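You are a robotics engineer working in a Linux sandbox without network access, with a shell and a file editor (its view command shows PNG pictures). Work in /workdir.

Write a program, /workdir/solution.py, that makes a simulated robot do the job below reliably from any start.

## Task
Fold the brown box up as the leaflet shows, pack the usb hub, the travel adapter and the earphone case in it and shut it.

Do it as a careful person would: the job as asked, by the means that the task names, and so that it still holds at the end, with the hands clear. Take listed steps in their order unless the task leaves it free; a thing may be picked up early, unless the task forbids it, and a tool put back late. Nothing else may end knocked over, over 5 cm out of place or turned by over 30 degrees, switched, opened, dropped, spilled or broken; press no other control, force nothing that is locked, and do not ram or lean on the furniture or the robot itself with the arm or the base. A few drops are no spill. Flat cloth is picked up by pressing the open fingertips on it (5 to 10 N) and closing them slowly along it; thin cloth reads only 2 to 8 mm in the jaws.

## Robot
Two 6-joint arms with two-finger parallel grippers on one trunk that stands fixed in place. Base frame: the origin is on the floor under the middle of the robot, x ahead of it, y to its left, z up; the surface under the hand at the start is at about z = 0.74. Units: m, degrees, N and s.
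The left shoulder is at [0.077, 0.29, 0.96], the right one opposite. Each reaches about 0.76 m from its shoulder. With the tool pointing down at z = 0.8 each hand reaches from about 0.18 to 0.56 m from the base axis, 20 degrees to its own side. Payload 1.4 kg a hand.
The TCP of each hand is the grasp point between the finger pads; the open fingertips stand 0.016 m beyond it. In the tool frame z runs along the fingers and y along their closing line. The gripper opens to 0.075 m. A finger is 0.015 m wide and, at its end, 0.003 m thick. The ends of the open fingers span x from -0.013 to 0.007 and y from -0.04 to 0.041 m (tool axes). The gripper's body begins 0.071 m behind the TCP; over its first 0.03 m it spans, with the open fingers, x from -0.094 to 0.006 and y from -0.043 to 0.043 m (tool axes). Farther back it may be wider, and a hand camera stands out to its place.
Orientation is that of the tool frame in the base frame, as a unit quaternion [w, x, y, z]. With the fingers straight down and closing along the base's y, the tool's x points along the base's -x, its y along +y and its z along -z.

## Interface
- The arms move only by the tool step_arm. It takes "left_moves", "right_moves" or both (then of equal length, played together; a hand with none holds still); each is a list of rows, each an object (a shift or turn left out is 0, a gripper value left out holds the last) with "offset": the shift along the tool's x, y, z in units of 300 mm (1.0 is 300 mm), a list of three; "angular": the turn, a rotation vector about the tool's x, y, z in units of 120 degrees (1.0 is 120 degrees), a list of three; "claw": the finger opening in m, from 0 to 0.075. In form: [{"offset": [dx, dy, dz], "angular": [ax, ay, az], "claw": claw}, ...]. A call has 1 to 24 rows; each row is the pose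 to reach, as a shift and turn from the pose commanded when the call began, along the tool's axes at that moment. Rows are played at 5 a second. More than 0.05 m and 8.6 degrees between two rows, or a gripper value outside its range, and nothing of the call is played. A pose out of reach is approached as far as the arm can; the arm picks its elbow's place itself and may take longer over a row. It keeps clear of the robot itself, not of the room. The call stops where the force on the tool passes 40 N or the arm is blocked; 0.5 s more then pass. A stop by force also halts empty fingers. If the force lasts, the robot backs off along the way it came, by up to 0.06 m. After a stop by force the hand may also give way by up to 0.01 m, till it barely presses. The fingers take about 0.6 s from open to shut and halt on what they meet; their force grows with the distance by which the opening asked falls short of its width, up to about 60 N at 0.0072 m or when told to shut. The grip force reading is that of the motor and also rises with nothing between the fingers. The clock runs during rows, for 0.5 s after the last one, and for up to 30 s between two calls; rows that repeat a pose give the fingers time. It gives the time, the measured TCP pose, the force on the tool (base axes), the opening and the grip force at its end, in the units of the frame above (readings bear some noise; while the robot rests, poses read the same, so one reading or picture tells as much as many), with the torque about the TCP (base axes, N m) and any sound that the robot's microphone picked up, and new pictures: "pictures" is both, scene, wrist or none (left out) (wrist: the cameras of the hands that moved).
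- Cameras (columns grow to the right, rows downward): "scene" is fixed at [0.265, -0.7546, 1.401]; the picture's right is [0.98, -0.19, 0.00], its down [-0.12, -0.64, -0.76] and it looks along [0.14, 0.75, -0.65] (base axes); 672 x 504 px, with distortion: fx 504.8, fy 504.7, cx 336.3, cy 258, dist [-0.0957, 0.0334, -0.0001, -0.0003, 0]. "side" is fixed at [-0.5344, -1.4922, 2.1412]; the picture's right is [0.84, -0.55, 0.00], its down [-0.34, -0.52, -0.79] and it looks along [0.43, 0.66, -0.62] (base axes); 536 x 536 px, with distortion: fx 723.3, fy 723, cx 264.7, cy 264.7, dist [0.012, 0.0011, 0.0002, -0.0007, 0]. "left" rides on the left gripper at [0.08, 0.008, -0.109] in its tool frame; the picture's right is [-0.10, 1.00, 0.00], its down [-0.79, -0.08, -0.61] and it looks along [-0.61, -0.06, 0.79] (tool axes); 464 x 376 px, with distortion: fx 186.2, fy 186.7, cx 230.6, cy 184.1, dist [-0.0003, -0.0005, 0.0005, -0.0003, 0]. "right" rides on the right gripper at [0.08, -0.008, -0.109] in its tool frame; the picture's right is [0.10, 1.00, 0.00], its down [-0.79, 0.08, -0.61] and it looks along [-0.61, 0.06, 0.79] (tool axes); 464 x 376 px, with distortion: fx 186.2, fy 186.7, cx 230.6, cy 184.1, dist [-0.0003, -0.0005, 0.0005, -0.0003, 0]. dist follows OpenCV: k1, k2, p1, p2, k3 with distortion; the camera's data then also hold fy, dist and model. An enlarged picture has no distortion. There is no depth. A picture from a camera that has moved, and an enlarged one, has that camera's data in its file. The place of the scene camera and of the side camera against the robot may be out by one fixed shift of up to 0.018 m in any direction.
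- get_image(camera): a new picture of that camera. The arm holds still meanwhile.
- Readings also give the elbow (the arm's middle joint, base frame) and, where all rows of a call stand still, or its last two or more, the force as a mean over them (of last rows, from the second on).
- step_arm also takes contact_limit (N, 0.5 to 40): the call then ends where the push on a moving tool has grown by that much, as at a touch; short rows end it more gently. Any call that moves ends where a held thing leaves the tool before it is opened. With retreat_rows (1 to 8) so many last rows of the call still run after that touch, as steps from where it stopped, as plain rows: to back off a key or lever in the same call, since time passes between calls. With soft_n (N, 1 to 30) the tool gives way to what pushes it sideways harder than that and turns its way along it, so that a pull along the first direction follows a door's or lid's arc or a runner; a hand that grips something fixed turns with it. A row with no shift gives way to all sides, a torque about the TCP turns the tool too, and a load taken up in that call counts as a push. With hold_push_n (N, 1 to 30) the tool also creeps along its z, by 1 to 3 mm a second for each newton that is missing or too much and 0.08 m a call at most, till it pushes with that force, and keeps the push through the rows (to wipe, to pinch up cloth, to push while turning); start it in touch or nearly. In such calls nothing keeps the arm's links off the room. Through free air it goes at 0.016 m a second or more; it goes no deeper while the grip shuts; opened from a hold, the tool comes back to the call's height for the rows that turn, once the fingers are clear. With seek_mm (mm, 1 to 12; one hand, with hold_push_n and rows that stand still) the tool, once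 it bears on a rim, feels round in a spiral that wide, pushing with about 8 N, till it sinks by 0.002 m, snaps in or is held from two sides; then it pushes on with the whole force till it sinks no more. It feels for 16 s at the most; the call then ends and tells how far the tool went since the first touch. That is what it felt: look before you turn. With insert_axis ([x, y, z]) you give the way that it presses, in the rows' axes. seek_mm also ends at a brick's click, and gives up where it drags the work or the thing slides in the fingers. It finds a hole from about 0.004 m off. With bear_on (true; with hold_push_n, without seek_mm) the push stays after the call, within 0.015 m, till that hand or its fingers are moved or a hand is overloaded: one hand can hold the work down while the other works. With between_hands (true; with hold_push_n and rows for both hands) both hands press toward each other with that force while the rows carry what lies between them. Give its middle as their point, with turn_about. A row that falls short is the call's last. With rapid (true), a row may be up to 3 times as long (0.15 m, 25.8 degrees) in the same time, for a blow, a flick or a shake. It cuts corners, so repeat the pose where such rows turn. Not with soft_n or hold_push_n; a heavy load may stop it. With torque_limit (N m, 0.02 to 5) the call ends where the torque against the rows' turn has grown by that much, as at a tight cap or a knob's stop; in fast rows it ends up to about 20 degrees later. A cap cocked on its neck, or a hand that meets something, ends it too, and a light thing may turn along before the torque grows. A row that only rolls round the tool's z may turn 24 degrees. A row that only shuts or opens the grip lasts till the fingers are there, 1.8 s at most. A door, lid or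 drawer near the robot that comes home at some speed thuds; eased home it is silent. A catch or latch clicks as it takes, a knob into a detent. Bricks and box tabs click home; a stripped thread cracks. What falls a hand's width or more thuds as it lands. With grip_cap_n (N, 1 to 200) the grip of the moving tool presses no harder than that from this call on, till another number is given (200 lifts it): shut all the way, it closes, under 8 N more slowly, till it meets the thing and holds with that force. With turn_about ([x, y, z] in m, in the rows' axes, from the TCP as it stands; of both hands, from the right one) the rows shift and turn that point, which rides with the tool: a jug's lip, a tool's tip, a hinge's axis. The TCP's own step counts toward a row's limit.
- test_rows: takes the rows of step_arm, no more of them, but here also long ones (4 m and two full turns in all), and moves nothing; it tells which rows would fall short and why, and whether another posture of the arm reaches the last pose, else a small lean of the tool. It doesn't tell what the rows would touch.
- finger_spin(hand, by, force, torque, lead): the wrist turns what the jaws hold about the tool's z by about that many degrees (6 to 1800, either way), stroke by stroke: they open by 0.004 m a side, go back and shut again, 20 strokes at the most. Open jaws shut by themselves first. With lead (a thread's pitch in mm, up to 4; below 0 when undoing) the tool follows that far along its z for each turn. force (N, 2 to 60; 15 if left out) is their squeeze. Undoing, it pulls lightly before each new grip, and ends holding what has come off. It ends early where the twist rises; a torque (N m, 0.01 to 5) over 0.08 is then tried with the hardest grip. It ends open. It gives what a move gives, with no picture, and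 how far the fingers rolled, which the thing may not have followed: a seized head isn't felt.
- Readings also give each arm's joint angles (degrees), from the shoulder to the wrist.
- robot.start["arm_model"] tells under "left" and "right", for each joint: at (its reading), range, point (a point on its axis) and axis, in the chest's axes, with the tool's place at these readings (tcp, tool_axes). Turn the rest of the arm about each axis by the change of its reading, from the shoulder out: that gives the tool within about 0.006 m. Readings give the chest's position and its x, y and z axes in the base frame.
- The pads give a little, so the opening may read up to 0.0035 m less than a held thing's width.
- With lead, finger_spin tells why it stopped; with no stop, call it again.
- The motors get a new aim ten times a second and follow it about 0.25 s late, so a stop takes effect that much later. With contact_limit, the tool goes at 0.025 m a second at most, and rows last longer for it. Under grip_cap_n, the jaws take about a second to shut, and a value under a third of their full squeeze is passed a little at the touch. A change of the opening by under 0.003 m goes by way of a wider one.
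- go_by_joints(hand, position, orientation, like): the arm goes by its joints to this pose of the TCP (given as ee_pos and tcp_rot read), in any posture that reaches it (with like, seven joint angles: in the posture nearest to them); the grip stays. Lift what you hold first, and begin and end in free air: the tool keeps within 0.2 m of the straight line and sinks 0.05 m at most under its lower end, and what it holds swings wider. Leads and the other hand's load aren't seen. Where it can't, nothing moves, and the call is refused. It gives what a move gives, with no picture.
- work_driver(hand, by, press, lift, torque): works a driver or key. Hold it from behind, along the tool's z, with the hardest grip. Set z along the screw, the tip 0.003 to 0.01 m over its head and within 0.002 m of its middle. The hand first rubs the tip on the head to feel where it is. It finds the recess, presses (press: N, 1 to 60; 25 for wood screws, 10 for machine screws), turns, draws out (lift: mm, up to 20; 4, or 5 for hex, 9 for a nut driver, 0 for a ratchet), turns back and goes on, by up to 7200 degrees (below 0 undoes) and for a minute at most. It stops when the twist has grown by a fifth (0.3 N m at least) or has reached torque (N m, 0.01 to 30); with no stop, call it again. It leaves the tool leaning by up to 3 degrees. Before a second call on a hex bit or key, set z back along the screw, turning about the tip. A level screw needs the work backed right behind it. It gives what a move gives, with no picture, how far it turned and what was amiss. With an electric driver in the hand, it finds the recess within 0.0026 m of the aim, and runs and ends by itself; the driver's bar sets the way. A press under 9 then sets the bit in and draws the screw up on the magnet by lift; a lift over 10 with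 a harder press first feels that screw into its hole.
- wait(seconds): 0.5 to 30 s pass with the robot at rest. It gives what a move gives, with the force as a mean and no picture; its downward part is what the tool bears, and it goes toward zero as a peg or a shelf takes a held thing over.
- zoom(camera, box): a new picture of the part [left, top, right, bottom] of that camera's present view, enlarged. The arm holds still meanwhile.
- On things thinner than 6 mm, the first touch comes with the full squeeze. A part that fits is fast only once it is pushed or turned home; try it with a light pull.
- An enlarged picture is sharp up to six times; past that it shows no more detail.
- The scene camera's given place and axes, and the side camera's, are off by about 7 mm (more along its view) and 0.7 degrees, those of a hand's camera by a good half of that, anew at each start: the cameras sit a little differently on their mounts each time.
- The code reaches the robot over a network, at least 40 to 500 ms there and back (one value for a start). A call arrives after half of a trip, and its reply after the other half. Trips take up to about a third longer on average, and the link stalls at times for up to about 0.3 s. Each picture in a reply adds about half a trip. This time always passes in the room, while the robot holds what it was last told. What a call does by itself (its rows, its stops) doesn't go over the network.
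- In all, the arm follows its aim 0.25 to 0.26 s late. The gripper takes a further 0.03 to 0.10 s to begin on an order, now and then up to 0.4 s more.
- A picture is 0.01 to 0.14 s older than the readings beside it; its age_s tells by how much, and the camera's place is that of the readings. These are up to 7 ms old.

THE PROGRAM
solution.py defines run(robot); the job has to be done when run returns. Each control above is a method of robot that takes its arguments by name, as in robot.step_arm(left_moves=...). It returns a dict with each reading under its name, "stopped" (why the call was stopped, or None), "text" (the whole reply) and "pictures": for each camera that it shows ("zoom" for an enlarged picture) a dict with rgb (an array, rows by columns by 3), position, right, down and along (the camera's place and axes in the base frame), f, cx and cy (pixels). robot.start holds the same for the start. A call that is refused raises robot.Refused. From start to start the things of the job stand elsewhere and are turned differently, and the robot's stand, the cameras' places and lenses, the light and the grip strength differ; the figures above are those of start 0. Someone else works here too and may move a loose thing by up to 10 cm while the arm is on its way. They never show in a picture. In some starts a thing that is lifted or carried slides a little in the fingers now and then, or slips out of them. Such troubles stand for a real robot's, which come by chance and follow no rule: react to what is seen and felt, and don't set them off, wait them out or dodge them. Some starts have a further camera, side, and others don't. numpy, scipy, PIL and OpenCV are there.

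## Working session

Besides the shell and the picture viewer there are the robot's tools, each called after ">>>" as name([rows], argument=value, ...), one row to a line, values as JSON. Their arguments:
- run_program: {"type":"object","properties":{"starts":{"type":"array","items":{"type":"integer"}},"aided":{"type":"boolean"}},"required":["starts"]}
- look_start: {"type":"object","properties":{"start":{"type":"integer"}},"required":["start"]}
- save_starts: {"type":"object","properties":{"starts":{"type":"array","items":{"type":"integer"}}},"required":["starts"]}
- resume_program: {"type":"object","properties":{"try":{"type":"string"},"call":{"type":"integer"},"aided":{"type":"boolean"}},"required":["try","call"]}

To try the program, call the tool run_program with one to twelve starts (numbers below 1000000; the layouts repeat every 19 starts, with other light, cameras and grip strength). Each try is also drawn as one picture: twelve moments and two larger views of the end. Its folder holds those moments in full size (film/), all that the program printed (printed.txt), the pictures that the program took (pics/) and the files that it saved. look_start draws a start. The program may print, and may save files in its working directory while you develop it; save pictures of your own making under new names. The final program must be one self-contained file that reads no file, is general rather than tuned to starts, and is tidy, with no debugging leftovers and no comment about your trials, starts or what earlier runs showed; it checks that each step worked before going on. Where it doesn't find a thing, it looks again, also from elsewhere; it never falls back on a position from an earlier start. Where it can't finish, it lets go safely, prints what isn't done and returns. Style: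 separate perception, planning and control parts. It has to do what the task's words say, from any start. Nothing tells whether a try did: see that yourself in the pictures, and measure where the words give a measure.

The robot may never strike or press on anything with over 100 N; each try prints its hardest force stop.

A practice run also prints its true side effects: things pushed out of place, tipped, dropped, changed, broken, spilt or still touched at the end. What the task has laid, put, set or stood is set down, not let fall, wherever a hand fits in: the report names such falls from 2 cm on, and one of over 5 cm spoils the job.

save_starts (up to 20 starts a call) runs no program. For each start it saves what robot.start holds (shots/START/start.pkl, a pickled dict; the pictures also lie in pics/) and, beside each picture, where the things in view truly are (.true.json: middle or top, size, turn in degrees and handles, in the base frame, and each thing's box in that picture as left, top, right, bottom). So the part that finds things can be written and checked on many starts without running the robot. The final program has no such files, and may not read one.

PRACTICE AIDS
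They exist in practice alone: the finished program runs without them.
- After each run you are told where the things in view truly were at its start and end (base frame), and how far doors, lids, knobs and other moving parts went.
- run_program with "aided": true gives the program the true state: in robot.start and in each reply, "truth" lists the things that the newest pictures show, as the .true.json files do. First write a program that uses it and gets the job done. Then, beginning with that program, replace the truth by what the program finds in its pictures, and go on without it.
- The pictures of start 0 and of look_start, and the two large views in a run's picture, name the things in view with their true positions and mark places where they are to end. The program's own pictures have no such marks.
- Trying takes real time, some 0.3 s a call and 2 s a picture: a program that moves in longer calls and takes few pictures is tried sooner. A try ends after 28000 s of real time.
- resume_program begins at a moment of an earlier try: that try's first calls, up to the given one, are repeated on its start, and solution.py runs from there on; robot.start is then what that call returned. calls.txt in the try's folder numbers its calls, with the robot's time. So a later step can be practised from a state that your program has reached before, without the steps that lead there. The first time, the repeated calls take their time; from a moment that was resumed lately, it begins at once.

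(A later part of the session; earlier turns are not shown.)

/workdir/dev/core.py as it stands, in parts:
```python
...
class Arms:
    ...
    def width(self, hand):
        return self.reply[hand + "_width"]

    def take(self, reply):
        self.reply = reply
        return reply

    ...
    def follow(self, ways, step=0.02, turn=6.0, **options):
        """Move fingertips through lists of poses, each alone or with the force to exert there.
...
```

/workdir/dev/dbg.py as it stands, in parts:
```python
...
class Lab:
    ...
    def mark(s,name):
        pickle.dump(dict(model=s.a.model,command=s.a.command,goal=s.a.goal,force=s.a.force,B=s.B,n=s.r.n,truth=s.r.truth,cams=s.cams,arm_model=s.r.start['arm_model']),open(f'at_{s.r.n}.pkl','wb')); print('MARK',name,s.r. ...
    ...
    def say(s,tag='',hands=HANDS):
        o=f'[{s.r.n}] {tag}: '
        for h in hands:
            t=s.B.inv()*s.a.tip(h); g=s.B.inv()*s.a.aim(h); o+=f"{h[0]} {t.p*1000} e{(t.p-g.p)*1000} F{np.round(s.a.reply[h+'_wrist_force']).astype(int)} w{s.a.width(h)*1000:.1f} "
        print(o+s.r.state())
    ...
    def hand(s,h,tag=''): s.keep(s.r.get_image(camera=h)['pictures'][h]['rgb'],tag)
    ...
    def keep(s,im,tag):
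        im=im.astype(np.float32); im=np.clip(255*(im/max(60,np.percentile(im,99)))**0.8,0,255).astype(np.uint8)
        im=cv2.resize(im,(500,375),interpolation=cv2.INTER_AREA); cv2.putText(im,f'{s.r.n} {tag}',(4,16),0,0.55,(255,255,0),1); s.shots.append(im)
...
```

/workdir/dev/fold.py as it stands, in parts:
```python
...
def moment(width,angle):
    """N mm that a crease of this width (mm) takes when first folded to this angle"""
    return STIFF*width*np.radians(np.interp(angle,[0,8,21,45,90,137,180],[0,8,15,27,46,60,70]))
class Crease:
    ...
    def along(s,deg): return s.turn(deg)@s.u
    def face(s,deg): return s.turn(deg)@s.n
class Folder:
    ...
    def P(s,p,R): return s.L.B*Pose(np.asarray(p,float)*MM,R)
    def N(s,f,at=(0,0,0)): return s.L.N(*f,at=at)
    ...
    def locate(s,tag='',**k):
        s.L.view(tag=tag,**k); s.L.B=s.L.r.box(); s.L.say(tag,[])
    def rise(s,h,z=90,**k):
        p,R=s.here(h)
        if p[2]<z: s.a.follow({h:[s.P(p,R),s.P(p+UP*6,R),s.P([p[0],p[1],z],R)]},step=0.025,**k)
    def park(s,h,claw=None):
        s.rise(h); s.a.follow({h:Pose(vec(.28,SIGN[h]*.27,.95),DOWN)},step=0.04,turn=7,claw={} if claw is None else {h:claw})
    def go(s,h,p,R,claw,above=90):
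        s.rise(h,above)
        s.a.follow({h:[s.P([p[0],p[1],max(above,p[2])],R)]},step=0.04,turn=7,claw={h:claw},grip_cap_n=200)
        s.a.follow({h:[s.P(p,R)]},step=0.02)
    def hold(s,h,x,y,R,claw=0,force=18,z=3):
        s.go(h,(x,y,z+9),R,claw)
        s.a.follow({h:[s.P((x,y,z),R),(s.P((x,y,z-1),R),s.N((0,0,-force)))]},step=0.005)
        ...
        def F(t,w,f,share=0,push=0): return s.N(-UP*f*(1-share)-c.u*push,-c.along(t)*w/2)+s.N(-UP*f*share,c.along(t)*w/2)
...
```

```bash
cd /workdir; cat dev/fold.py; cat dev/dbg.py; cat dev/exp.py
```

```text
from dbg import *
UP=vec(0,0,1)
OTHER={'left':'right','right':'left'}
SIGN={'left':1,'right':-1}
STIFF=1.1   # N m a radian, for each metre of crease
def moment(width,angle):
    """N mm that a crease of this width (mm) takes when first folded to this angle"""
    return STIFF*width*np.radians(np.interp(angle,[0,8,21,45,90,137,180],[0,8,15,27,46,60,70]))
class Crease:
    def __init__(s,point,out,length,width,normal=UP):
        s.H,s.u,s.n,s.L,s.W=vec(*point),vec(*out),vec(*normal),length,width; s.axis=cross(s.u,s.n)
    def turn(s,deg): return rot(s.axis*np.radians(deg))
    def along(s,deg): return s.turn(deg)@s.u
    def face(s,deg): return s.turn(deg)@s.n
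class Folder:
    verbose=False
    def __init__(s,L): s.L=L; s.a=L.a
    def P(s,p,R): return s.L.B*Pose(np.asarray(p,float)*MM,R)
    def N(s,f,at=(0,0,0)): return s.L.N(*f,at=at)
    def here(s,h):
        t=s.L.B.inv()*s.a.aim(h); return t.p/MM,t.R
    def locate(s,tag='',**k):
        s.L.view(tag=tag,**k); s.L.B=s.L.r.box(); s.L.say(tag,[])
    def rise(s,h,z=90,**k):
        p,R=s.here(h)
        if p[2]<z: s.a.follow({h:[s.P(p,R),s.P(p+UP*6,R),s.P([p[0],p[1],z],R)]},step=0.025,**k)
    def park(s,h,claw=None):
        s.rise(h); s.a.follow({h:Pose(vec(.28,SIGN[h]*.27,.95),DOWN)},step=0.04,turn=7,claw={} if claw is None else {h:claw})
    def go(s,h,p,R,claw,above=90):
        s.rise(h,above)
        s.a.follow({h:[s.P([p[0],p[1],max(above,p[2])],R)]},step=0.04,turn=7,claw={h:claw},grip_cap_n=200)
        s.a.follow({h:[s.P(p,R)]},step=0.02)
    def hold(s,h,x,y,R,claw=0,force=18,z=3):
        s.go(h,(x,y,z+9),R,claw)
        s.a.follow({h:[s.P((x,y,z),R),(s.P((x,y,z-1),R),s.N((0,0,-force)))]},step=0.005)
    def drag(s,goal,spots,down=9):
        """Fingertips pressed on the card at these spots take it along to the goal."""
        a=s.a; B=s.L.B
        for h,(x,y) in spots.items(): s.go(h,(x,y,12),B.R.T@DOWN,0)
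        a.follow({h:[s.P((x,y,3),B.R.T@DOWN),(s.P((x,y,2),B.R.T@DOWN),wrench(-down*UP))] for h,(x,y) in spots.items()},step=0.005)
        want={h:a.tip(h).p+goal(vec(x,y,0)*MM)-B(vec(x,y,0)*MM) for h,(x,y) in spots.items()}
        def pose(p): return Pose(np.r_[p[:2],TABLE_Z+0.002],DOWN)
        way={}
        for h in spots:
            p=a.tip(h).p; d=want[h]-p; f=wrench(0.55*down*d/max(0.01,np.linalg.norm(d))-down*UP)
            way[h]=[(pose(p),f),(pose(want[h]),f),(pose(want[h]),wrench(-down*UP))]
        a.follow(way,step=0.012)
        print('drag',*[(want[h]-a.tip(h).p)*1000 for h in spots])
        a.follow({h:[pose(a.tip(h).p),pose(a.tip(h).p).shifted(0.06*UP)] for h in spots},step=0.02)
    def bite(s,h,c,R0,roll=32,down=24,d=12,cap=9,inward=4):
        """One finger presses the card behind the crease; the other takes the edge and levers it up."""
        a=s.a; wide=min(75,c.L+d+7); flat=-np.degrees(3/wide)
        def T(roll,w,z=2):
            return s.P(vec(*(c.H-d*c.u)[:2],z)+c.along(roll)*w/2,c.turn(roll)@R0)
        def F(t,w,f,share=0,push=0): return s.N(-UP*f*(1-share)-c.u*push,-c.along(t)*w/2)+s.N(-UP*f*share,c.along(t)*w/2)
        def state():
            t=s.L.B.inv()*a.tip(h); i=t.p/MM-t.R[:,1]*np.sign(t.R[:,1]@c.u)*a.width(h)*500
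            return 'r%.1f in%.1f w%.1f g%.0f | '%(np.degrees(np.arcsin(t.R[:,2]@c.u)),(c.H-i)@c.u,a.width(h)*1000,a.reply[h+'_gripper_force'])
        p=s.L.B.inv()*T(flat,wide,20); s.go(h,p.p/MM,p.R,wide*MM,above=s.here(h)[0][2] if s.here(h)[0][2]<30 else 90)
        a.follow({h:[T(flat,wide,3),(T(flat,wide),F(0,wide,5,.5)),(T(flat,wide),F(0,wide,down,.25))]},step=0.004)
        held=False; o='bite '
        try:
            a.follow({h:[(T(flat,wide-8),F(0,wide,down,.25,inward))]},claw={h:(c.L-14)*MM},rest=6,grip_cap_n=cap); w=a.width(h)*1000; o+=state()
            t0=None
            for t in (3,roll/2,roll):
                a.follow({h:[(T(u,w-u/12),F(u,w,down,-0.06,inward)) for u in ([t] if t0 is None else np.linspace(t0,t,5)[1:])]},turn=1.3,rest=0); o+=state(); t0=t
                held=a.width(h)>(c.L-5)*MM and a.reply[h+'_gripper_force']>2
                if not held: break
            if held: a.take(s.L.r.wait(seconds=2))
            a.follow({h:[(T(t,w),F(t,w,down)),(T(t,wide),F(t,wide,down/2))]},step=0.008,turn=5,claw={h:wide*MM})
        except Trouble as e:
            if 'left the tool' not in str(e): raise
        print(o,held)
        a.follow({h:[T(t,wide),T(flat,wide,24).shifted(s.L.B.R@c.u*0.002)]},step=0.008,claw={h:wide*MM})
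        return held
    def sweep(s,h,c,pose,start,top,holder=None,wait=0,extra=1.0,depth=11):
        """The shut fingers push a raised panel over."""
        a=s.a; r=c.L-8
        def way(t,push=True):
            edge=c.H+c.along(t)*c.L-c.face(t)*1.5+c.u*4.5-UP*depth; edge[2]=max(edge[2],2)
            onto=c.H+c.along(t)*r-c.face(t)*3.5
            k=np.clip((t-90)/20,0,1); p=edge*(1-k)+onto*k
            f=c.face(t)*(moment(c.W,t)/r+extra*k)-c.along(t)*np.interp(t,[30,80],[3.5,0])
            if holder is not None:
                to=vec(*holder,0)-p; f=f+c.axis*(f@c.u)*(to@c.axis)/(to@c.u)
            return (s.P(p,pose(t)),s.N(f)) if push else s.P(p+c.u*6,pose(t))
        p=s.L.B.inv()*way(start,False); s.go(h,p.p/MM+c.u*6,p.R,0)
        a.follow({h:[way(start,False)]+[way(t) for t in np.linspace(start,top,int((top-start)/10)+1)]},step=0.008)
        if wait: a.take(s.L.r.wait(seconds=wait))
        s.L.view(tag='top',at=tuple(c.H)); s.L.say('top',[h])
        a.follow({h:[way(t,False) for t in np.linspace(top,top*.55,6)]},step=0.012); s.rise(h)
    def side(s,k):
        c=Crease((k*81.5,40,1.5),(k,0,0),50,167)
        s.bite('left',c,rz(-90)@DOWN); s.rise('left',60); s.locate('bitten')
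        lean=lambda t: ry(np.interp(t,[20,90,135],[-8,-5,-5]) if k<0 else 0)@rx(-22)@rz(-90)@DOWN
        p=c.H+c.u*62+UP*40; s.go('left',p,lean(0),0)
        s.hold('right',-k*55,-20,rx(30)@rz(90+20*k)@DOWN)
        s.L.mark('held')
        s.sweep('left',c,lean,14,132,holder=(-k*55,-20),wait=15)
        s.park('right'); s.locate('side')
    def ear(s,k,end):
        """k: far or near side; end: front or back"""
        h='left' if end>0 else 'right'; lean=s.L.r.truth['brown box '+('left' if k>0 else 'right')+' side']['now']
        side=Crease((k*81.5,0,1.5),(k,0,0),50,167)
        c=Crease(side.H+side.along(lean)*24+vec(0,end*83.3,0),(0,end,0),58,46,side.face(lean))
        R=ry(-6 if k>0 else 4)@rx(-12*end)@rz(65*end)@DOWN
        def way(t,push=True):
            p=c.H+c.along(t)*38-c.face(t)*(7 if push else 16)
            return (s.P(p,R),s.N(c.face(t)*moment(46,t)/38)) if push else s.P(p,R)
        p=s.L.B.inv()*way(0,False); s.go(h,p.p/MM,R,0,above=75)
        s.a.follow({h:[way(t) for t in range(0,151,15)]},step=0.01)
        s.a.take(s.L.r.wait(seconds=5))
        s.L.hand(h,'top'); s.L.say('top',[h])
        s.a.follow({h:[way(t,False) for t in range(150,79,-14)]},step=0.012); s.rise(h,75)
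        s.L.hand(h,'ear'); s.L.say('ear',[])
    def lift(s,h,c,R,top,w=45,press=4,wait=0,looks=()):
        """The outer finger's pad takes the raised edge of a panel by friction and carries it over."""
        a=s.a; inward=R[:,1]*np.sign(-R[:,1]@c.u)
        def way(t,push=1.0,off=0):
            edge=c.H+c.along(t)*c.L-c.face(t)*1.5-UP*13; edge[2]=max(edge[2],0)
            onto=c.H+c.along(t)*(c.L-10)-c.face(t)*1.5
            k=np.clip((t-75)/20,0,1); p=edge*(1-k)+onto*k+c.u*off
            f=c.face(t)*(moment(c.W,t)/(c.L-10*k)+k)-c.along(t)*np.interp(t,[45,75],[press,0])
            return (s.P(p+inward*w/2,R),s.N(f*push,-inward*w/2))
        p=s.L.B.inv()*way(0,0,9)[0]; s.go(h,p.p/MM+UP*8,R,w*MM)
        a.follow({h:[way(0,0,9)[0],(way(0,0,7)[0],s.N(-UP*1,-inward*w/2)),(way(0)[0],s.N(-UP*1-c.u*1,-inward*w/2)),(way(0)[0],s.N(-UP*1-c.u*(press+1),-inward*w/2))]},step=0.004)
        s.L.say('at edge',[h]); t0=14
        for t1 in list(looks)+[top]:
            a.follow({h:[way(t) for t in np.linspace(t0,t1,int((t1-t0)/5)+1)]},step=0.008); t0=t1
            if t1==top and wait: a.take(s.L.r.wait(seconds=wait))
            s.L.hz(h,[130,110,330,260],'%d'%t1); s.L.say('%d'%t1,[h])
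        a.follow({h:[way(t,0,2) for t in np.linspace(top,top*.58,6)]},step=0.012); s.rise(h)
    def front(s):
        a=s.a; h='left'
        def A(y,z,lean,w=0,f=(0,0)):
            R=rx(-lean)@DOWN; y_=R[:,1]*w/2
            return (s.P(vec(0,y,z)+y_,R),s.N((0,f[0],f[1]),-y_))
        def look(tag): s.L.hand(h,tag); s.L.say(tag,[h])
        p=s.L.B.inv()*A(207,14,30)[0]; s.go(h,p.p/MM,p.R,0)
        a.follow({h:[A(203,2,30),A(190,2,30,0,(-1,0)),A(188,3,30,0,(-3,0))]},step=0.005); look('edge')
        a.follow({h:[A(183,18,30,0,(-3,0.3)),A(172,36,30,0,(-2,0.5)),A(152,52,30,0,(-1.5,0.5)),A(120,60,30,0,(-1.5,0.5))]},step=0.006); look('up')
        a.follow({h:[A(120,61,32,48,(-1.5,0))]},claw={h:0.048},step=0.01)
        a.follow({h:[A(100,70,32,48,(-1.5,0)),A(77,71,32,48,(-2,-.5)),A(62,63,30,48,(-2,-1))]},step=0.006); look('170')
        a.follow({h:[A(59,53,26,40,(-1.5,-2))]},step=0.004,turn=3,claw={h:0.040}); look('190')
        a.follow({h:[A(61,42,18,34,(-1,-3))]},step=0.004,turn=3,claw={h:0.034}); look('210')
        if a.tip(h).p[2]-a.aim(h).p[2]>0.010: raise Trouble('jam')
        a.follow({h:[A(65,31,9,27,(-1,-3))]},step=0.004,turn=3,claw={h:0.027}); look('230')
        a.follow({h:[A(71,22,0,19,(-1,-2))]},step=0.004,turn=3,claw={h:0.019}); look('250')
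        a.follow({h:[A(78,22,0,10,(-1,0))]},step=0.006,claw={h:0},grip_cap_n=12,rest=6); look('shut')
        a.follow({h:[A(78,14,0,10,(-1,-14))]},step=0.003); look('pressed')
        a.follow({h:[A(78,14,0,10)]},step=0.003)
        a.grip(h,0.04,grip_cap_n=200); a.anchor(h); s.rise(h); look('done')
from core import *
import pickle,os,sys
from PIL import Image
np.set_printoptions(precision=1,suppress=True,linewidth=200)
SHORT={'right side':'Rs','left side':'Ls','right front ear':'Rfe','left front ear':'Lfe','right back ear':'Rbe','left back ear':'Lbe','front wall':'fw','wall top':'top','inner wall':'in','back wall':'bw','lid':'lid','right lid wing':'Rw','left lid wing':'Lw','lid flap':'flap'}
class Spy:
    """wraps the robot; counts calls, keeps the truth"""
    def __init__(s,robot):
        s._r=robot; s.seen=set(); s.start=robot.start; s.Refused=robot.Refused; s.n=0; s.truth={}; s.fresh=set(); s.note(robot.start)
    def note(s,r):
        s.fresh=set()
        for t in r.get('truth',[]): s.truth[t['name']]=t; s.fresh.add(t['name'])
        for l in r['text'].split('\n'):
            if not l.startswith(('left_','right_','chest','clock','left joints','right joints','stops so','a new pic','taken')) and not ('of its own' in l and s.n>0 and l in s.seen) and l.strip(): print('  MSG',s.n,l[:200]); s.seen.add(l)
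    def __getattr__(s,k):
        def f(**a):
            r=getattr(s._r,k)(**a); s.n+=1; s.note(r); return r
        return f
    def box(s):
        t=s.truth['brown box']; return Pose(t['centre'][:2]+[TABLE_Z],rz(t['yaw']-180))
    def state(s):
        t=s.truth.get('brown box')
        if t is None: return ''
        return f"box {t['centre']} {(t['yaw'])%360-180:.0f} tilt {t['tilt']} "+' '.join(f"{v}={s.truth['brown box '+k]['now']:.0f}" for k,v in SHORT.items() if 'brown box '+k in s.fresh and abs(s.truth['brown box '+k]['now'])>0.4)
class Lab:
    def __init__(s,robot,st=None,resume=None):
        s.r=Spy(robot); s.shots=[]; s.base=0
        if resume:
            d=pickle.load(open(resume,'rb')); 
            if 'arm_model' not in robot.start: robot.start['arm_model']=d['arm_model']
            s.a=Arms(s.r); s.a.model=d['model']; s.a.command=d['command']; s.a.goal=d['goal']; s.a.force=d['force']; s.B=d['B']; s.r.n=d['n']; s.r.truth={**d['truth'],**s.r.truth}; s.cams=d['cams']
        else:
            s.a=Arms(s.r); cal=pickle.load(open('/workdir/dev/calib.pkl','rb'))
            for h in HANDS:
                s.a.model[h].errors,s.a.model[h].mount=cal[st,h]; s.a.anchor(h)
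            s.B=s.r.box(); s.cams={k:{x:y for x,y in v.items() if x!='rgb'} for k,v in robot.start['pictures'].items()}
    def mark(s,name):
        pickle.dump(dict(model=s.a.model,command=s.a.command,goal=s.a.goal,force=s.a.force,B=s.B,n=s.r.n,truth=s.r.truth,cams=s.cams,arm_model=s.r.start['arm_model']),open(f'at_{s.r.n}.pkl','wb')); print('MARK',name,s.r.n)
    def P(s,x,y,z,R): return s.B*Pose(vec(x,y,z)*MM,R)
    def N(s,x,y,z,at=(0,0,0)): return wrench(s.B.R@vec(x,y,z),s.B.R@vec(*at)*MM)
    def say(s,tag='',hands=HANDS):
        o=f'[{s.r.n}] {tag}: '
        for h in hands:
            t=s.B.inv()*s.a.tip(h); g=s.B.inv()*s.a.aim(h); o+=f"{h[0]} {t.p*1000} e{(t.p-g.p)*1000} F{np.round(s.a.reply[h+'_wrist_force']).astype(int)} w{s.a.width(h)*1000:.1f} "
        print(o+s.r.state())
    def view(s,cam='scene',at=(0,0,20),half=0.17,tag=''):
        p=s.cams[cam]; Q=s.B(vec(*at)*MM)-p['position']; z=Q@p['along']; u=p['cx']+p['f']*(Q@p['right'])/z; v=p['cy']+p['f']*(Q@p['down'])/z; w=p['f']*half/z
        W,H=2*p['cx'],2*p['cy']; u=np.clip(u,w,W-w-10); v=np.clip(v,w*.75,H-w*.75-14)
        s.keep(s.r.zoom(camera=cam,box=[float(u-w),float(v-w*.75),float(u+w),float(v+w*.75)])['pictures']['zoom']['rgb'],tag)
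    def hand(s,h,tag=''): s.keep(s.r.get_image(camera=h)['pictures'][h]['rgb'],tag)
    def hz(s,h,box,tag=''): s.keep(s.r.zoom(camera=h,box=[float(b) for b in box])['pictures']['zoom']['rgb'],tag)
    def keep(s,im,tag):
        im=im.astype(np.float32); im=np.clip(255*(im/max(60,np.percentile(im,99)))**0.8,0,255).astype(np.uint8)
        im=cv2.resize(im,(500,375),interpolation=cv2.INTER_AREA); cv2.putText(im,f'{s.r.n} {tag}',(4,16),0,0.55,(255,255,0),1); s.shots.append(im)
    def done(s):
        if not s.shots: return
        c=min(4,len(s.shots)) if len(s.shots)>6 else min(3,len(s.shots)); S=s.shots+[s.shots[0]*0]*(-len(s.shots)%c)
        im=Image.fromarray(np.vstack([np.hstack(S[i:i+c]) for i in range(0,len(S),c)])); im.save('sheet.png')
        try: im.save('/workdir/pics/last.png')
        except Exception as e: print(e)
def guarded(f):
    def run(robot):
        import traceback
        box=[]
        Image.new('RGB',(20,20)).save('/workdir/pics/last.png')
        try: f(robot,box)
        except Exception: print(traceback.format_exc()[-700:])
        for L in box: L.done()
    return run
from fold import *
@guarded
def run(robot,keep):
    L=Lab(robot,resume='/workdir/runs/050_start0/at_180.pkl'); keep.append(L); a=L.a; F=Folder(L)
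    F.front(); F.park('right'); L.hand('left'); L.B=L.r.box(); L.say(); L.mark('front')
```

```bash
cd /workdir; python3 -c "
import json
d=json.load(open('shots/0/pics/000_scene.true.json'))
for t in d['things']: print(t)
"; ls pics | head -50; cat dev/geo.py
```

```text
{'name': 'brown box', 'centre': [0.357, -0.037, 0.741], 'size': [0.163, 0.173, 0.003], 'yaw': 174.0, 'tilt': 0, 'foot_top_z': [0.74, 0.743], 'box': [265, 237, 355, 300]}
{'name': 'usb hub', 'centre': [0.577, 0.141, 0.749], 'size': [0.095, 0.032, 0.018], 'yaw': -31.0, 'tilt': 0, 'foot_top_z': [0.74, 0.758], 'box': [370, 191, 413, 212]}
{'name': 'brown box inside', 'top': [0.357, -0.039, 0.743], 'size': [0.136, 0.136], 'yaw': 174.0}
{'name': 'travel adapter', 'centre': [0.551, -0.027, 0.754], 'size': [0.052, 0.04, 0.028], 'yaw': 99.0, 'tilt': 0, 'foot_top_z': [0.74, 0.768], 'box': [388, 234, 417, 261]}
{'name': 'earphone case', 'centre': [0.551, -0.166, 0.752], 'size': [0.062, 0.044, 0.024], 'yaw': 84.0, 'tilt': 0, 'foot_top_z': [0.74, 0.764], 'box': [409, 281, 438, 311]}
{'name': 'brown box right front ear', 'centre': [0.262, 0.085, 0.741], 'handles': [[0.268, 0.107, 0.741]], 'moves': 'turns', 'axis': [0.99, -0.1, 0.0], 'pivot': [0.258, 0.056, 0.741], 'now': -0.0, 'shut_open': [90.0, 0.0], 'box': [243, 224, 265, 243]}
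{'name': 'brown box back wall', 'centre': [0.346, -0.149, 0.741], 'moves': 'turns', 'axis': [-0.99, 0.1, 0.0], 'pivot': [0.348, -0.124, 0.741], 'now': -0.0, 'shut_open': [90.0, 0.0], 'box': [265, 295, 358, 322]}
{'name': 'brown box inner wall', 'centre': [0.374, 0.131, 0.741], 'handles': [[0.376, 0.148, 0.741]], 'moves': 'turns', 'axis': [0.99, -0.1, 0.0], 'pivot': [0.372, 0.106, 0.741], 'now': -0.0, 'shut_open': [90.0, 0.0], 'box': [269, 208, 341, 224]}
{'name': 'brown box wall top', 'centre': [0.371, 0.103, 0.741], 'moves': 'turns', 'axis': [0.99, -0.1, 0.0], 'pivot': [0.371, 0.1, 0.741], 'now': -0.0, 'shut_open': [90.0, 0.0], 'box': [268, 221, 341, 226]}
{'name': 'brown box right back ear', 'centre': [0.239, -0.138, 0.741], 'handles': [[0.241, -0.16, 0.741]], 'moves': 'turns', 'axis': [-0.99, 0.1, 0.0], 'pivot': [0.241, -0.109, 0.741], 'now': 0.0, 'shut_open': [90.0, 0.0], 'box': [238, 299, 264, 325]}
{'name': 'brown box front wall', 'centre': [0.368, 0.074, 0.741], 'moves': 'turns', 'axis': [0.99, -0.1, 0.0], 'pivot': [0.366, 0.049, 0.741], 'now': -0.0, 'shut_open': [90.0, 0.0], 'box': [266, 222, 345, 241]}
{'name': 'brown box lid', 'centre': [0.335, -0.256, 0.741], 'moves': 'turns', 'axis': [-0.99, 0.1, 0.0], 'pivot': [0.343, -0.174, 0.741], 'now': 0.0, 'shut_open': [90.0, 0.0], 'box': [266, 315, 369, 402]}
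{'name': 'brown box right lid wing', 'centre': [0.238, -0.249, 0.741], 'handles': [[0.222, -0.259, 0.741]], 'moves': 'turns', 'axis': [0.1, 0.99, 0.0], 'pivot': [0.258, -0.248, 0.741], 'now': 0.0, 'shut_open': [90.0, 0.0], 'box': [239, 324, 268, 397]}
{'name': 'brown box right side', 'centre': [0.25, -0.027, 0.741], 'moves': 'turns', 'axis': [0.1, 0.99, 0.0], 'pivot': [0.276, -0.029, 0.741], 'now': -0.0, 'shut_open': [90.0, 0.0], 'box': [238, 242, 267, 301]}
{'name': 'brown box left back ear', 'centre': [0.452, -0.159, 0.741], 'handles': [[0.44, -0.18, 0.741]], 'moves': 'turns', 'axis': [-0.99, 0.1, 0.0], 'pivot': [0.456, -0.131, 0.741], 'now': 0.0, 'shut_open': [90.0, 0.0], 'box': [356, 292, 384, 318]}
{'name': 'brown box left lid wing', 'centre': [0.431, -0.269, 0.741], 'handles': [[0.445, -0.282, 0.741]], 'moves': 'turns', 'axis': [-0.1, -0.99, 0.0], 'pivot': [0.412, -0.263, 0.741], 'now': 0.0, 'shut_open': [90.0, 0.0], 'box': [356, 318, 393, 391]}
a.png
last.png
sheet0.png
sheet1.png
sheet2.png
sheet3.png
z0.png
z1.png
from core import *
import pickle
SP=np.array([(0,0,0,-5,7,1,1),(0,-10,0,-28,13,1,1),(0,-35,6,-50,14,1,1),(0,-65,8,-60,12,1,1),(0,-92,8,-63,10,1,1),(0,-5,10,-62,17,1,1),(0,-10,30,-88,20,1,0),(0,0,0,-120,32,0,0),(0,0,0,-160,32,0,0),(0,55,0,-125,8,0,0),(0,90,0,-130,17,0,0),(0,-45,0,-100,20,0,0),
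 (1,0,0,0,33,0,0),(1,0,0,36,33,0,0),(2,0,0,0,45,0,0),(2,35,0,0,35,0,0),(3,0,0,0,45,0,0),(3,-60,0,0,35,0,0),(3,-120,0,0,35,0,0)],float)
_m=SP[:,5]>0
REAL=(np.r_[SP[:,0],SP[_m,0]].astype(int),np.r_[SP[:,1:4],SP[_m,1:4]*[1,-1,1]],np.r_[SP[:,4],SP[_m,4]],np.r_[SP[:,6],-SP[_m,6]])
*FIT,BODY=pickle.load(open('/workdir/dev/spheres.pkl','rb'))
def frames(m,q):
    tcp,p,a=m.chain(q); u=unit(p[3]-p[2])
    return [tcp*TIP,Pose(p[5],np.c_[a[4],cross(a[5],a[4]),a[5]]),Pose(p[4],np.c_[a[4],a[3],cross(a[4],a[3])]),Pose(p[3],np.c_[u,a[3],cross(u,a[3])])]
def balls(F,w,S):
    l,C,r,j=S; C=C+np.outer(j*w*500,vec(0,1,0))
    return np.array([F[k].p*1000+F[k].R@c for k,c in zip(l,C)]),r
def clearance(M,q,w):
    """real gap, fitted gap, body gap left, right (mm)"""
    F={h:frames(M[h],q[h]) for h in HANDS}; o=[]
    for S in (REAL,FIT):
        (a,r),(b,_)=[balls(F[h],w[h],S) for h in HANDS]
        o.append((np.linalg.norm(a[:,None]-b[None],axis=-1)-r[:,None]-r[None]).min())
    for c in (a,b):
        dx=c[:,0]-BODY[0]; dz=np.maximum(BODY[1]-c[:,2],c[:,2]-BODY[2])
        o.append((np.where((dx>0)&(dz>0),np.hypot(dx,dz),np.maximum(dx,dz))-r).min())
    return np.array(o)
_s=pickle.load(open('/workdir/shots/0/start.pkl','rb'))
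M0={h:ArmModel(_s['arm_model'][h],vec(0,0,.96)) for h in HANDS}
def check(B,l,r,wl=0,wr=0):
    q={};s=''
    for h,p in zip(HANDS,(l,r)):
        q[h],e=M0[h].solve(B*Pose(vec(*p[:3])*MM,p[3]),HOME_JOINTS,margin=0.05)
        s+=f"{h[0]} {np.degrees(q[h]).astype(int)}{' MISS %.0f'%(e*1000) if e>1e-3 else ''} "
    return s+str(clearance(M0,q,{'left':wl,'right':wr}).astype(int))
def worst(B,ls,rs,wl=0,wr=0):
    """least gaps over lists of poses; misses"""
    Q={};miss=0
    for h,ps in zip(HANDS,(ls,rs)):
        Q[h]=[]
        for p in ps:
            q,e=M0[h].solve(B*Pose(vec(*p[:3])*MM,p[3]),HOME_JOINTS,margin=0.05); Q[h].append(q); miss=max(miss,e)
    n=max(len(ls),len(rs))
    c=np.min([clearance(M0,{h:Q[h][min(i,len(Q[h])-1)] for h in HANDS},{'left':wl,'right':wr}) for i in range(n)],0)
    return f"{c.astype(int)}{' MISS %.0f'%(miss*1000) if miss>1e-3 else ''}"
```

View /workdir/start0/pics/000_scene.png

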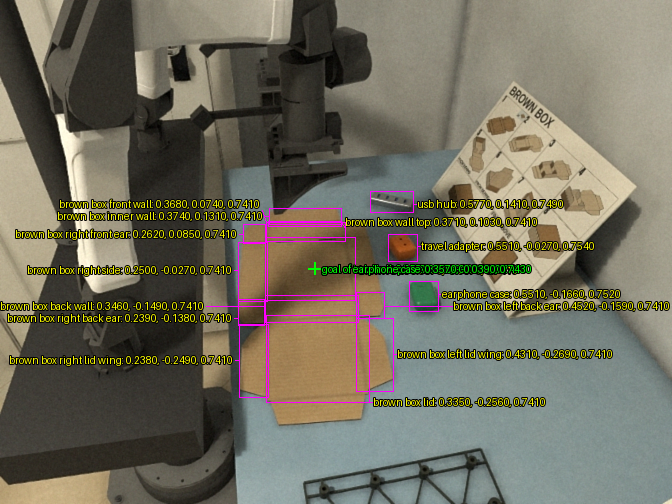

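```bash
cd /workdir; cat > dev/exp.py <<'E'
from fold import *
def front(s):
    a=s.a; h='left'; bias=np.zeros(2)
    def A(y,z,lean,w=0,f=(0,0)):
        R=rx(-lean)@DOWN; y_=R[:,1]*w/2
        return (s.P(vec(0,y,z)+y_,R),s.N((0,f[0]+bias[0],f[1]+bias[1]),-y_))
    def look(tag): s.L.hand(h,tag); s.L.say(tag,[h])
    def finger():
        t=s.L.B.inv()*a.tip(h); return (t.p/MM-t.R[:,1]*a.width(h)*500)[1:]
    p=s.L.B.inv()*A(207,14,30)[0]; s.go(h,p.p/MM,p.R,0)
    a.follow({h:[A(203,2,30),A(190,2,30,0,(-1,0)),A(188,3,30,0,(-3,0))]},step=0.005)
    a.follow({h:[A(183,18,30,0,(-3,0.3)),A(172,36,30,0,(-2,0.5)),A(152,52,30,0,(-1.5,0.5)),A(120,60,30,0,(-1.5,0.5))]},step=0.006)
    a.follow({h:[A(120,61,32,48,(-1.5,0))]},claw={h:0.048},step=0.01)
    a.follow({h:[A(104,70,32,48,(-1.5,0)),A(88,72,32,48,(-1.5,-.5))]},step=0.006); look('150'); s.L.mark('150')
    for y,z,lean,w,f in [(78,68,30,48,(-1,-1)),(74,62,28,46,(-1,-2)),(72,56,26,44,(-.5,-3)),(71,50,23,40,(0,-4)),(68,44,20,36,(0,-5)),(65,38,16,33,(0,-5)),(66,32,11,29,(1,-4)),(69,27,6,25,(1,-3))]:
        a.follow({h:[A(y,z,lean,w,f)]},step=0.004,turn=3,claw={h:w*MM})
        e=finger()-vec(y,z); bias[0]-=0.15*e[0]; bias[1]=np.clip(bias[1]-0.3*e[1],-6,2)
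        print(finger(),bias); look('%d'%z)
    s.L.mark('250')
@guarded
def run(robot,keep):
    L=Lab(robot,resume='/workdir/runs/050_start0/at_180.pkl'); keep.append(L); a=L.a; F=Folder(L)
    front(F)
E
```

```text
(no output)
```

>>> resume_program(try="050_start0", call=180, aided=true)

```text
start 0: the program ran to its end; ended at 467 s after 24 calls; force stops 0; side effects: kit box is still touched; kit box front is still touched; kit box inner is still touched; picture: runs/053_start0/film.png
truly, at the start (base frame, m): brown box middle [0.357, -0.037, 0.741], turned 174.0 degrees; usb hub middle [0.577, 0.141, 0.749], turned -31.0 degrees; brown box inside top [0.357, -0.039, 0.743], turned 174.0 degrees; travel adapter middle [0.551, -0.027, 0.754], turned 99.0 degrees; earphone case middle [0.551, -0.166, 0.752], turned 84.0 degrees; brown box right front ear middle [0.262, 0.085, 0.741], turned to -0.0 degrees (shut 90.0, open 0.0); brown box back wall middle [0.346, -0.149, 0.741], turned to -0.0 degrees (shut 90.0, open 0.0); brown box inner wall middle [0.374, 0.131, 0.741], turned to -0.0 degrees (shut 90.0, open 0.0); brown box wall top middle [0.371, 0.103, 0.741], turned to -0.0 degrees (shut 90.0, open 0.0); brown box right back ear middle [0.239, -0.138, 0.741], turned to 0.0 degrees (shut 90.0, open 0.0); brown box front wall middle [0.368, 0.074, 0.741], turned to -0.0 degrees (shut 90.0, open 0.0); brown box lid middle [0.335, -0.256, 0.741], turned to 0.0 degrees (shut 90.0, open 0.0); brown box right lid wing middle [0.238, -0.249, 0.741], turned to 0.0 degrees (shut 90.0, open 0.0); brown box right side middle [0.25, -0.027, 0.741], turned to -0.0 degrees (shut 90.0, open 0.0); brown box left back ear middle [0.452,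 -0.159, 0.741], turned to 0.0 degrees (shut 90.0, open 0.0); brown box left lid wing middle [0.431, -0.269, 0.741], turned to 0.0 degrees (shut 90.0, open 0.0)
truly, at the end (base frame, m): brown box middle [0.396, 0.038, 0.741], turned -177.0 degrees; usb hub middle [0.577, 0.141, 0.749], turned -31.0 degrees; brown box inside top [0.396, 0.036, 0.743], turned -177.0 degrees; travel adapter middle [0.551, -0.027, 0.754], turned 99.0 degrees; earphone case middle [0.555, -0.165, 0.752], turned 89.0 degrees; brown box wall top middle [0.392, 0.123, 0.796], turned to 3.8 degrees (shut 90.0, open 0.0); brown box inner wall middle [0.393, 0.098, 0.794], turned to 97.0 degrees (shut 90.0, open 0.0); brown box front wall middle [0.392, 0.124, 0.767], turned to 91.3 degrees (shut 90.0, open 0.0); brown box back wall middle [0.401, -0.075, 0.741], turned to 0.2 degrees (shut 90.0, open 0.0); brown box right back ear middle [0.345, -0.05, 0.769], turned to 85.9 degrees (shut 90.0, open 0.0); brown box left back ear middle [0.457, -0.043, 0.771], turned to 89.9 degrees (shut 90.0, open 0.0); brown box right front ear middle [0.335, 0.103, 0.769], turned to 119.9 degrees (shut 90.0, open 0.0); brown box left front ear middle [0.449, 0.12, 0.771], turned to 96.4 degrees (shut 90.0, open 0.0); brown box right side middle [0.312, 0.034, 0.767], turned to 85.6 degrees (shut 90.0, open 0.0); brown box left side middle [0.481, 0.042, 0.767], turned to 80.8 degrees (shut 90.0, open 0.0); brown box lid middle [0.406, -0.181, 0.742], turned to -0.2 degrees (shut 90.0, open 0.0)
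truly, parts that move: brown box right front ear turns from 90 (shut) to 0 (open) degrees: -0 at the start, -0 to 120.8 on the way, 119.9 at the end; brown box back wall turns from 90 (shut) to 0 (open) degrees: -0 at the start, -0 to 0.2 on the way, 0.2 at the end; brown box inner wall turns from 90 (shut) to 0 (open) degrees: -0 at the start, -0 to 97 on the way, 97 at the end; brown box wall top turns from 90 (shut) to 0 (open) degrees: -0 at the start, -0 to 17.5 on the way, 3.8 at the end; brown box right back ear turns from 90 (shut) to 0 (open) degrees: 0 at the start, 0 to 85.9 on the way, 85.9 at the end; brown box front wall turns from 90 (shut) to 0 (open) degrees: -0 at the start, -0 to 91.5 on the way, 91.3 at the end; brown box lid turns from 90 (shut) to 0 (open) degrees: 0 at the start, -0.2 to 0 on the way, -0.2 at the end; brown box right lid wing turns from 90 (shut) to 0 (open) degrees: 0 at the start, 0 to 0 on the way, 0 at the end
[188] 150: l [ -5.  111.1  59.2] e[-5.   2.7 -0.1] F[-1  2  0] w48.3 box [0.396, 0.037, 0.741] 3 tilt 0 Rs=75 Ls=81 Rfe=78 Lfe=86 Rbe=86 Lbe=90 fw=56 top=15 in=70
MARK 150 188
[76.7 70.6] [ 0.2 -0.8]
[190] 68: l [-4.6 97.4 58.2] e[-4.6 -1.3  2.2] F[-4  2  3] w48.3 box [0.396, 0.037, 0.741] 3 tilt 0 Rs=75 Ls=81 Rfe=82 Lfe=86 Rbe=86 Lbe=90 fw=66 top=14 in=72
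[72.4 64.2] [ 0.4 -1.4]
[192] 62: l [-4.2 92.4 53.3] e[-4.2 -1.9  2.1] F[-4  1  4] w45.6 box [0.396, 0.037, 0.741] 3 tilt 0 Rs=75 Ls=81 Rfe=86 Lfe=86 Rbe=86 Lbe=90 fw=68 top=15 in=81
[66.9 62.2] [ 1.2 -3.3]
[194] 56: l [-3.6 86.3 52. ] e[-3.6 -5.5  5.6] F[-3  1  7] w43.9 box [0.396, 0.037, 0.741] 3 tilt 0 Rs=75 Ls=81 Rfe=94 Lfe=86 Rbe=86 Lbe=90 fw=73 top=15 in=82
[62.3 60. ] [ 2.5 -6. ]
[196] 50: l [-2.5 80.5 51.3] e[-2.5 -8.9  9.1] F[-3  0 11] w40.3 box [0.396, 0.037, 0.741] 3 tilt 0 Rs=76 Ls=81 Rfe=100 Lfe=87 Rbe=86 Lbe=90 fw=78 top=14 in=82
[60.9 57.5] [ 3.6 -6. ]
[198] 44: l [-1.8 78.3 50.4] e[-1.8 -6.6 12.6] F[-2  0 17] w37.6 box [0.396, 0.038, 0.741] 3 tilt 0 Rs=77 Ls=81 Rfe=105 Lfe=88 Rbe=86 Lbe=90 fw=81 top=11 in=86
[58.2 53.6] [ 4.6 -6. ]
[200] 38: l [-1.9 74.4 48.4] e[-1.9 -6.4 14.9] F[-1 -2 19] w34.0 box [0.396, 0.038, 0.741] 3 tilt 0 Rs=81 Ls=81 Rfe=115 Lfe=89 Rbe=86 Lbe=90 fw=88 top=9 in=89
[57.9 51.3] [ 5.8 -6. ]
[202] 32: l [-1.8 72.9 47.8] e[-1.8 -7.4 18.5] F[-2 -2 19] w30.7 box [0.396, 0.038, 0.741] 3 tilt 0 Rs=85 Ls=81 Rfe=121 Lfe=98 Rbe=86 Lbe=90 fw=92 top=9 in=90
[59.2 50.5] [ 7.3 -6. ]
[204] 27: l [-1.5 73.6 48.3] e[-1.5 -7.9 22.6] F[-2 -5 20] w29.0 box [0.396, 0.038, 0.741] 3 tilt 0 Rs=86 Ls=81 Rfe=120 Lfe=96 Rbe=86 Lbe=90 fw=91 top=4 in=97
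MARK 250 204
```

View /workdir/pics/last.png

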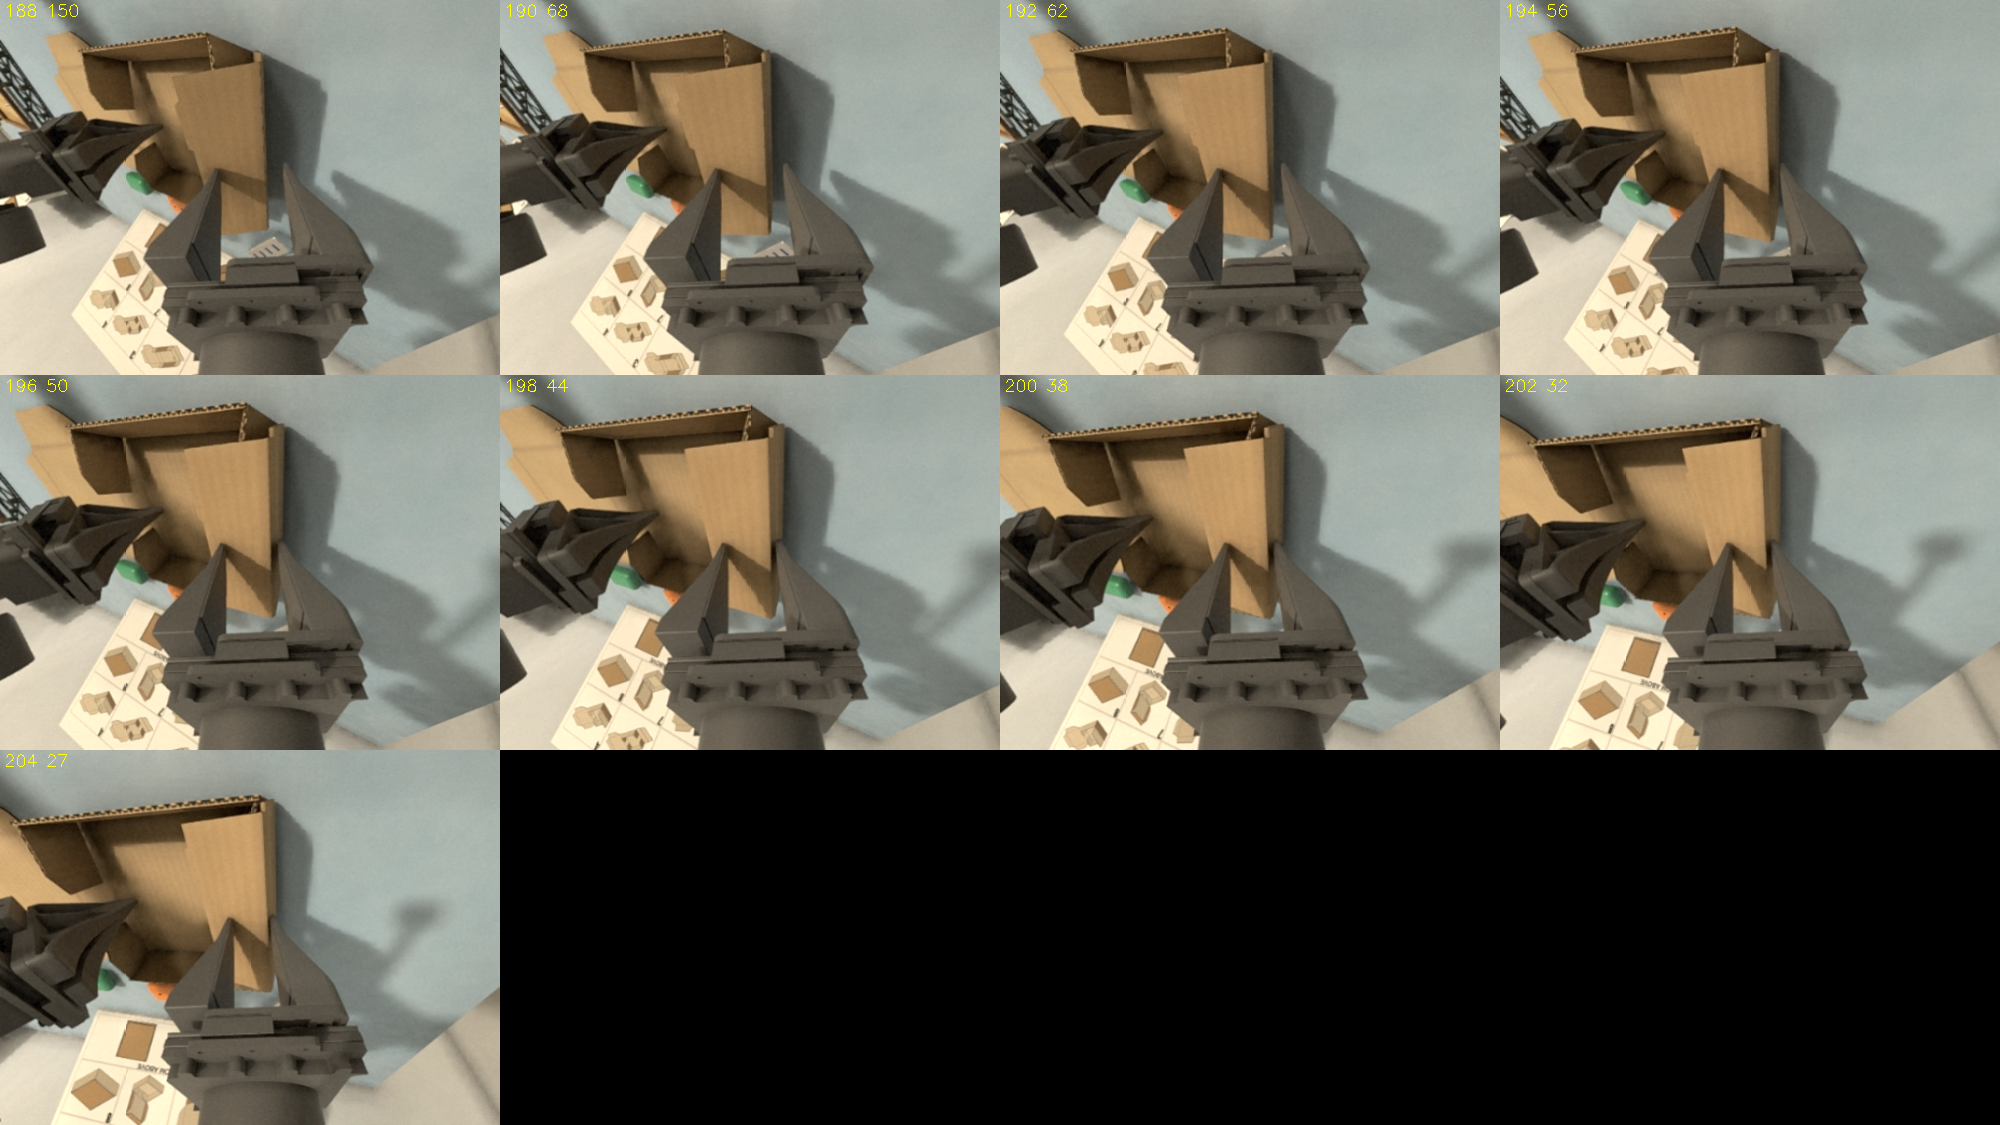

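```bash
cd /workdir; cat > dev/exp.py <<'E'
from fold import *
def over(s,k,start,top,extra):
    a=s.a; h='left'
    c=Crease((k*81.5,30,1.5),(k,0,0),50,167); r=40
    R=rx(-22)@rz(-90)@DOWN
    def way(t,push=True,more=0):
        p=c.H+c.along(t)*r-c.face(t)*3.5
        f=c.face(t)*(moment(c.W,t)/r*np.clip((t-start)/50,0,1)+more)
        return (s.P(p,R),s.N(f)) if push else s.P(p+c.u*6,R)
    p=s.L.B.inv()*way(start,False); s.go(h,p.p/MM+c.u*6,p.R,0)
    s.hold('right',-k*50,-55,rx(35)@rz(90+20*k)@DOWN)
    a.follow({h:[way(start,False)]+[way(t) for t in np.linspace(start,135,7)]},step=0.008)
    s.L.hand(h,'135'); s.L.say('135',[h])
    for t,m in zip(np.linspace(140,top,3),np.linspace(extra/3,extra,3)):
        a.follow({h:[way(t,True,m)]},step=0.008)
        s.L.hand(h,'%d'%t); s.L.say('%d'%t,[h])
    a.take(s.L.r.wait(seconds=10)); s.L.hand(h,'waited'); s.L.say('waited',[h])
    a.follow({h:[way(top)]+[way(t,False) for t in np.linspace(top,78,6)]},step=0.012); s.rise(h); s.L.hand(h,'left'); s.L.say('left',[h])
    s.park('right')
@guarded
def run(robot,keep):
    L=Lab(robot,resume='/workdir/runs/048_start0/at_102.pkl'); keep.append(L); a=L.a; F=Folder(L)
    F.locate('start')
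    over(F,1,79,155,9); F.locate('far')
    over(F,-1,79,155,9); F.locate('near'); L.mark('sides')
E
```

```text
(no output)
```

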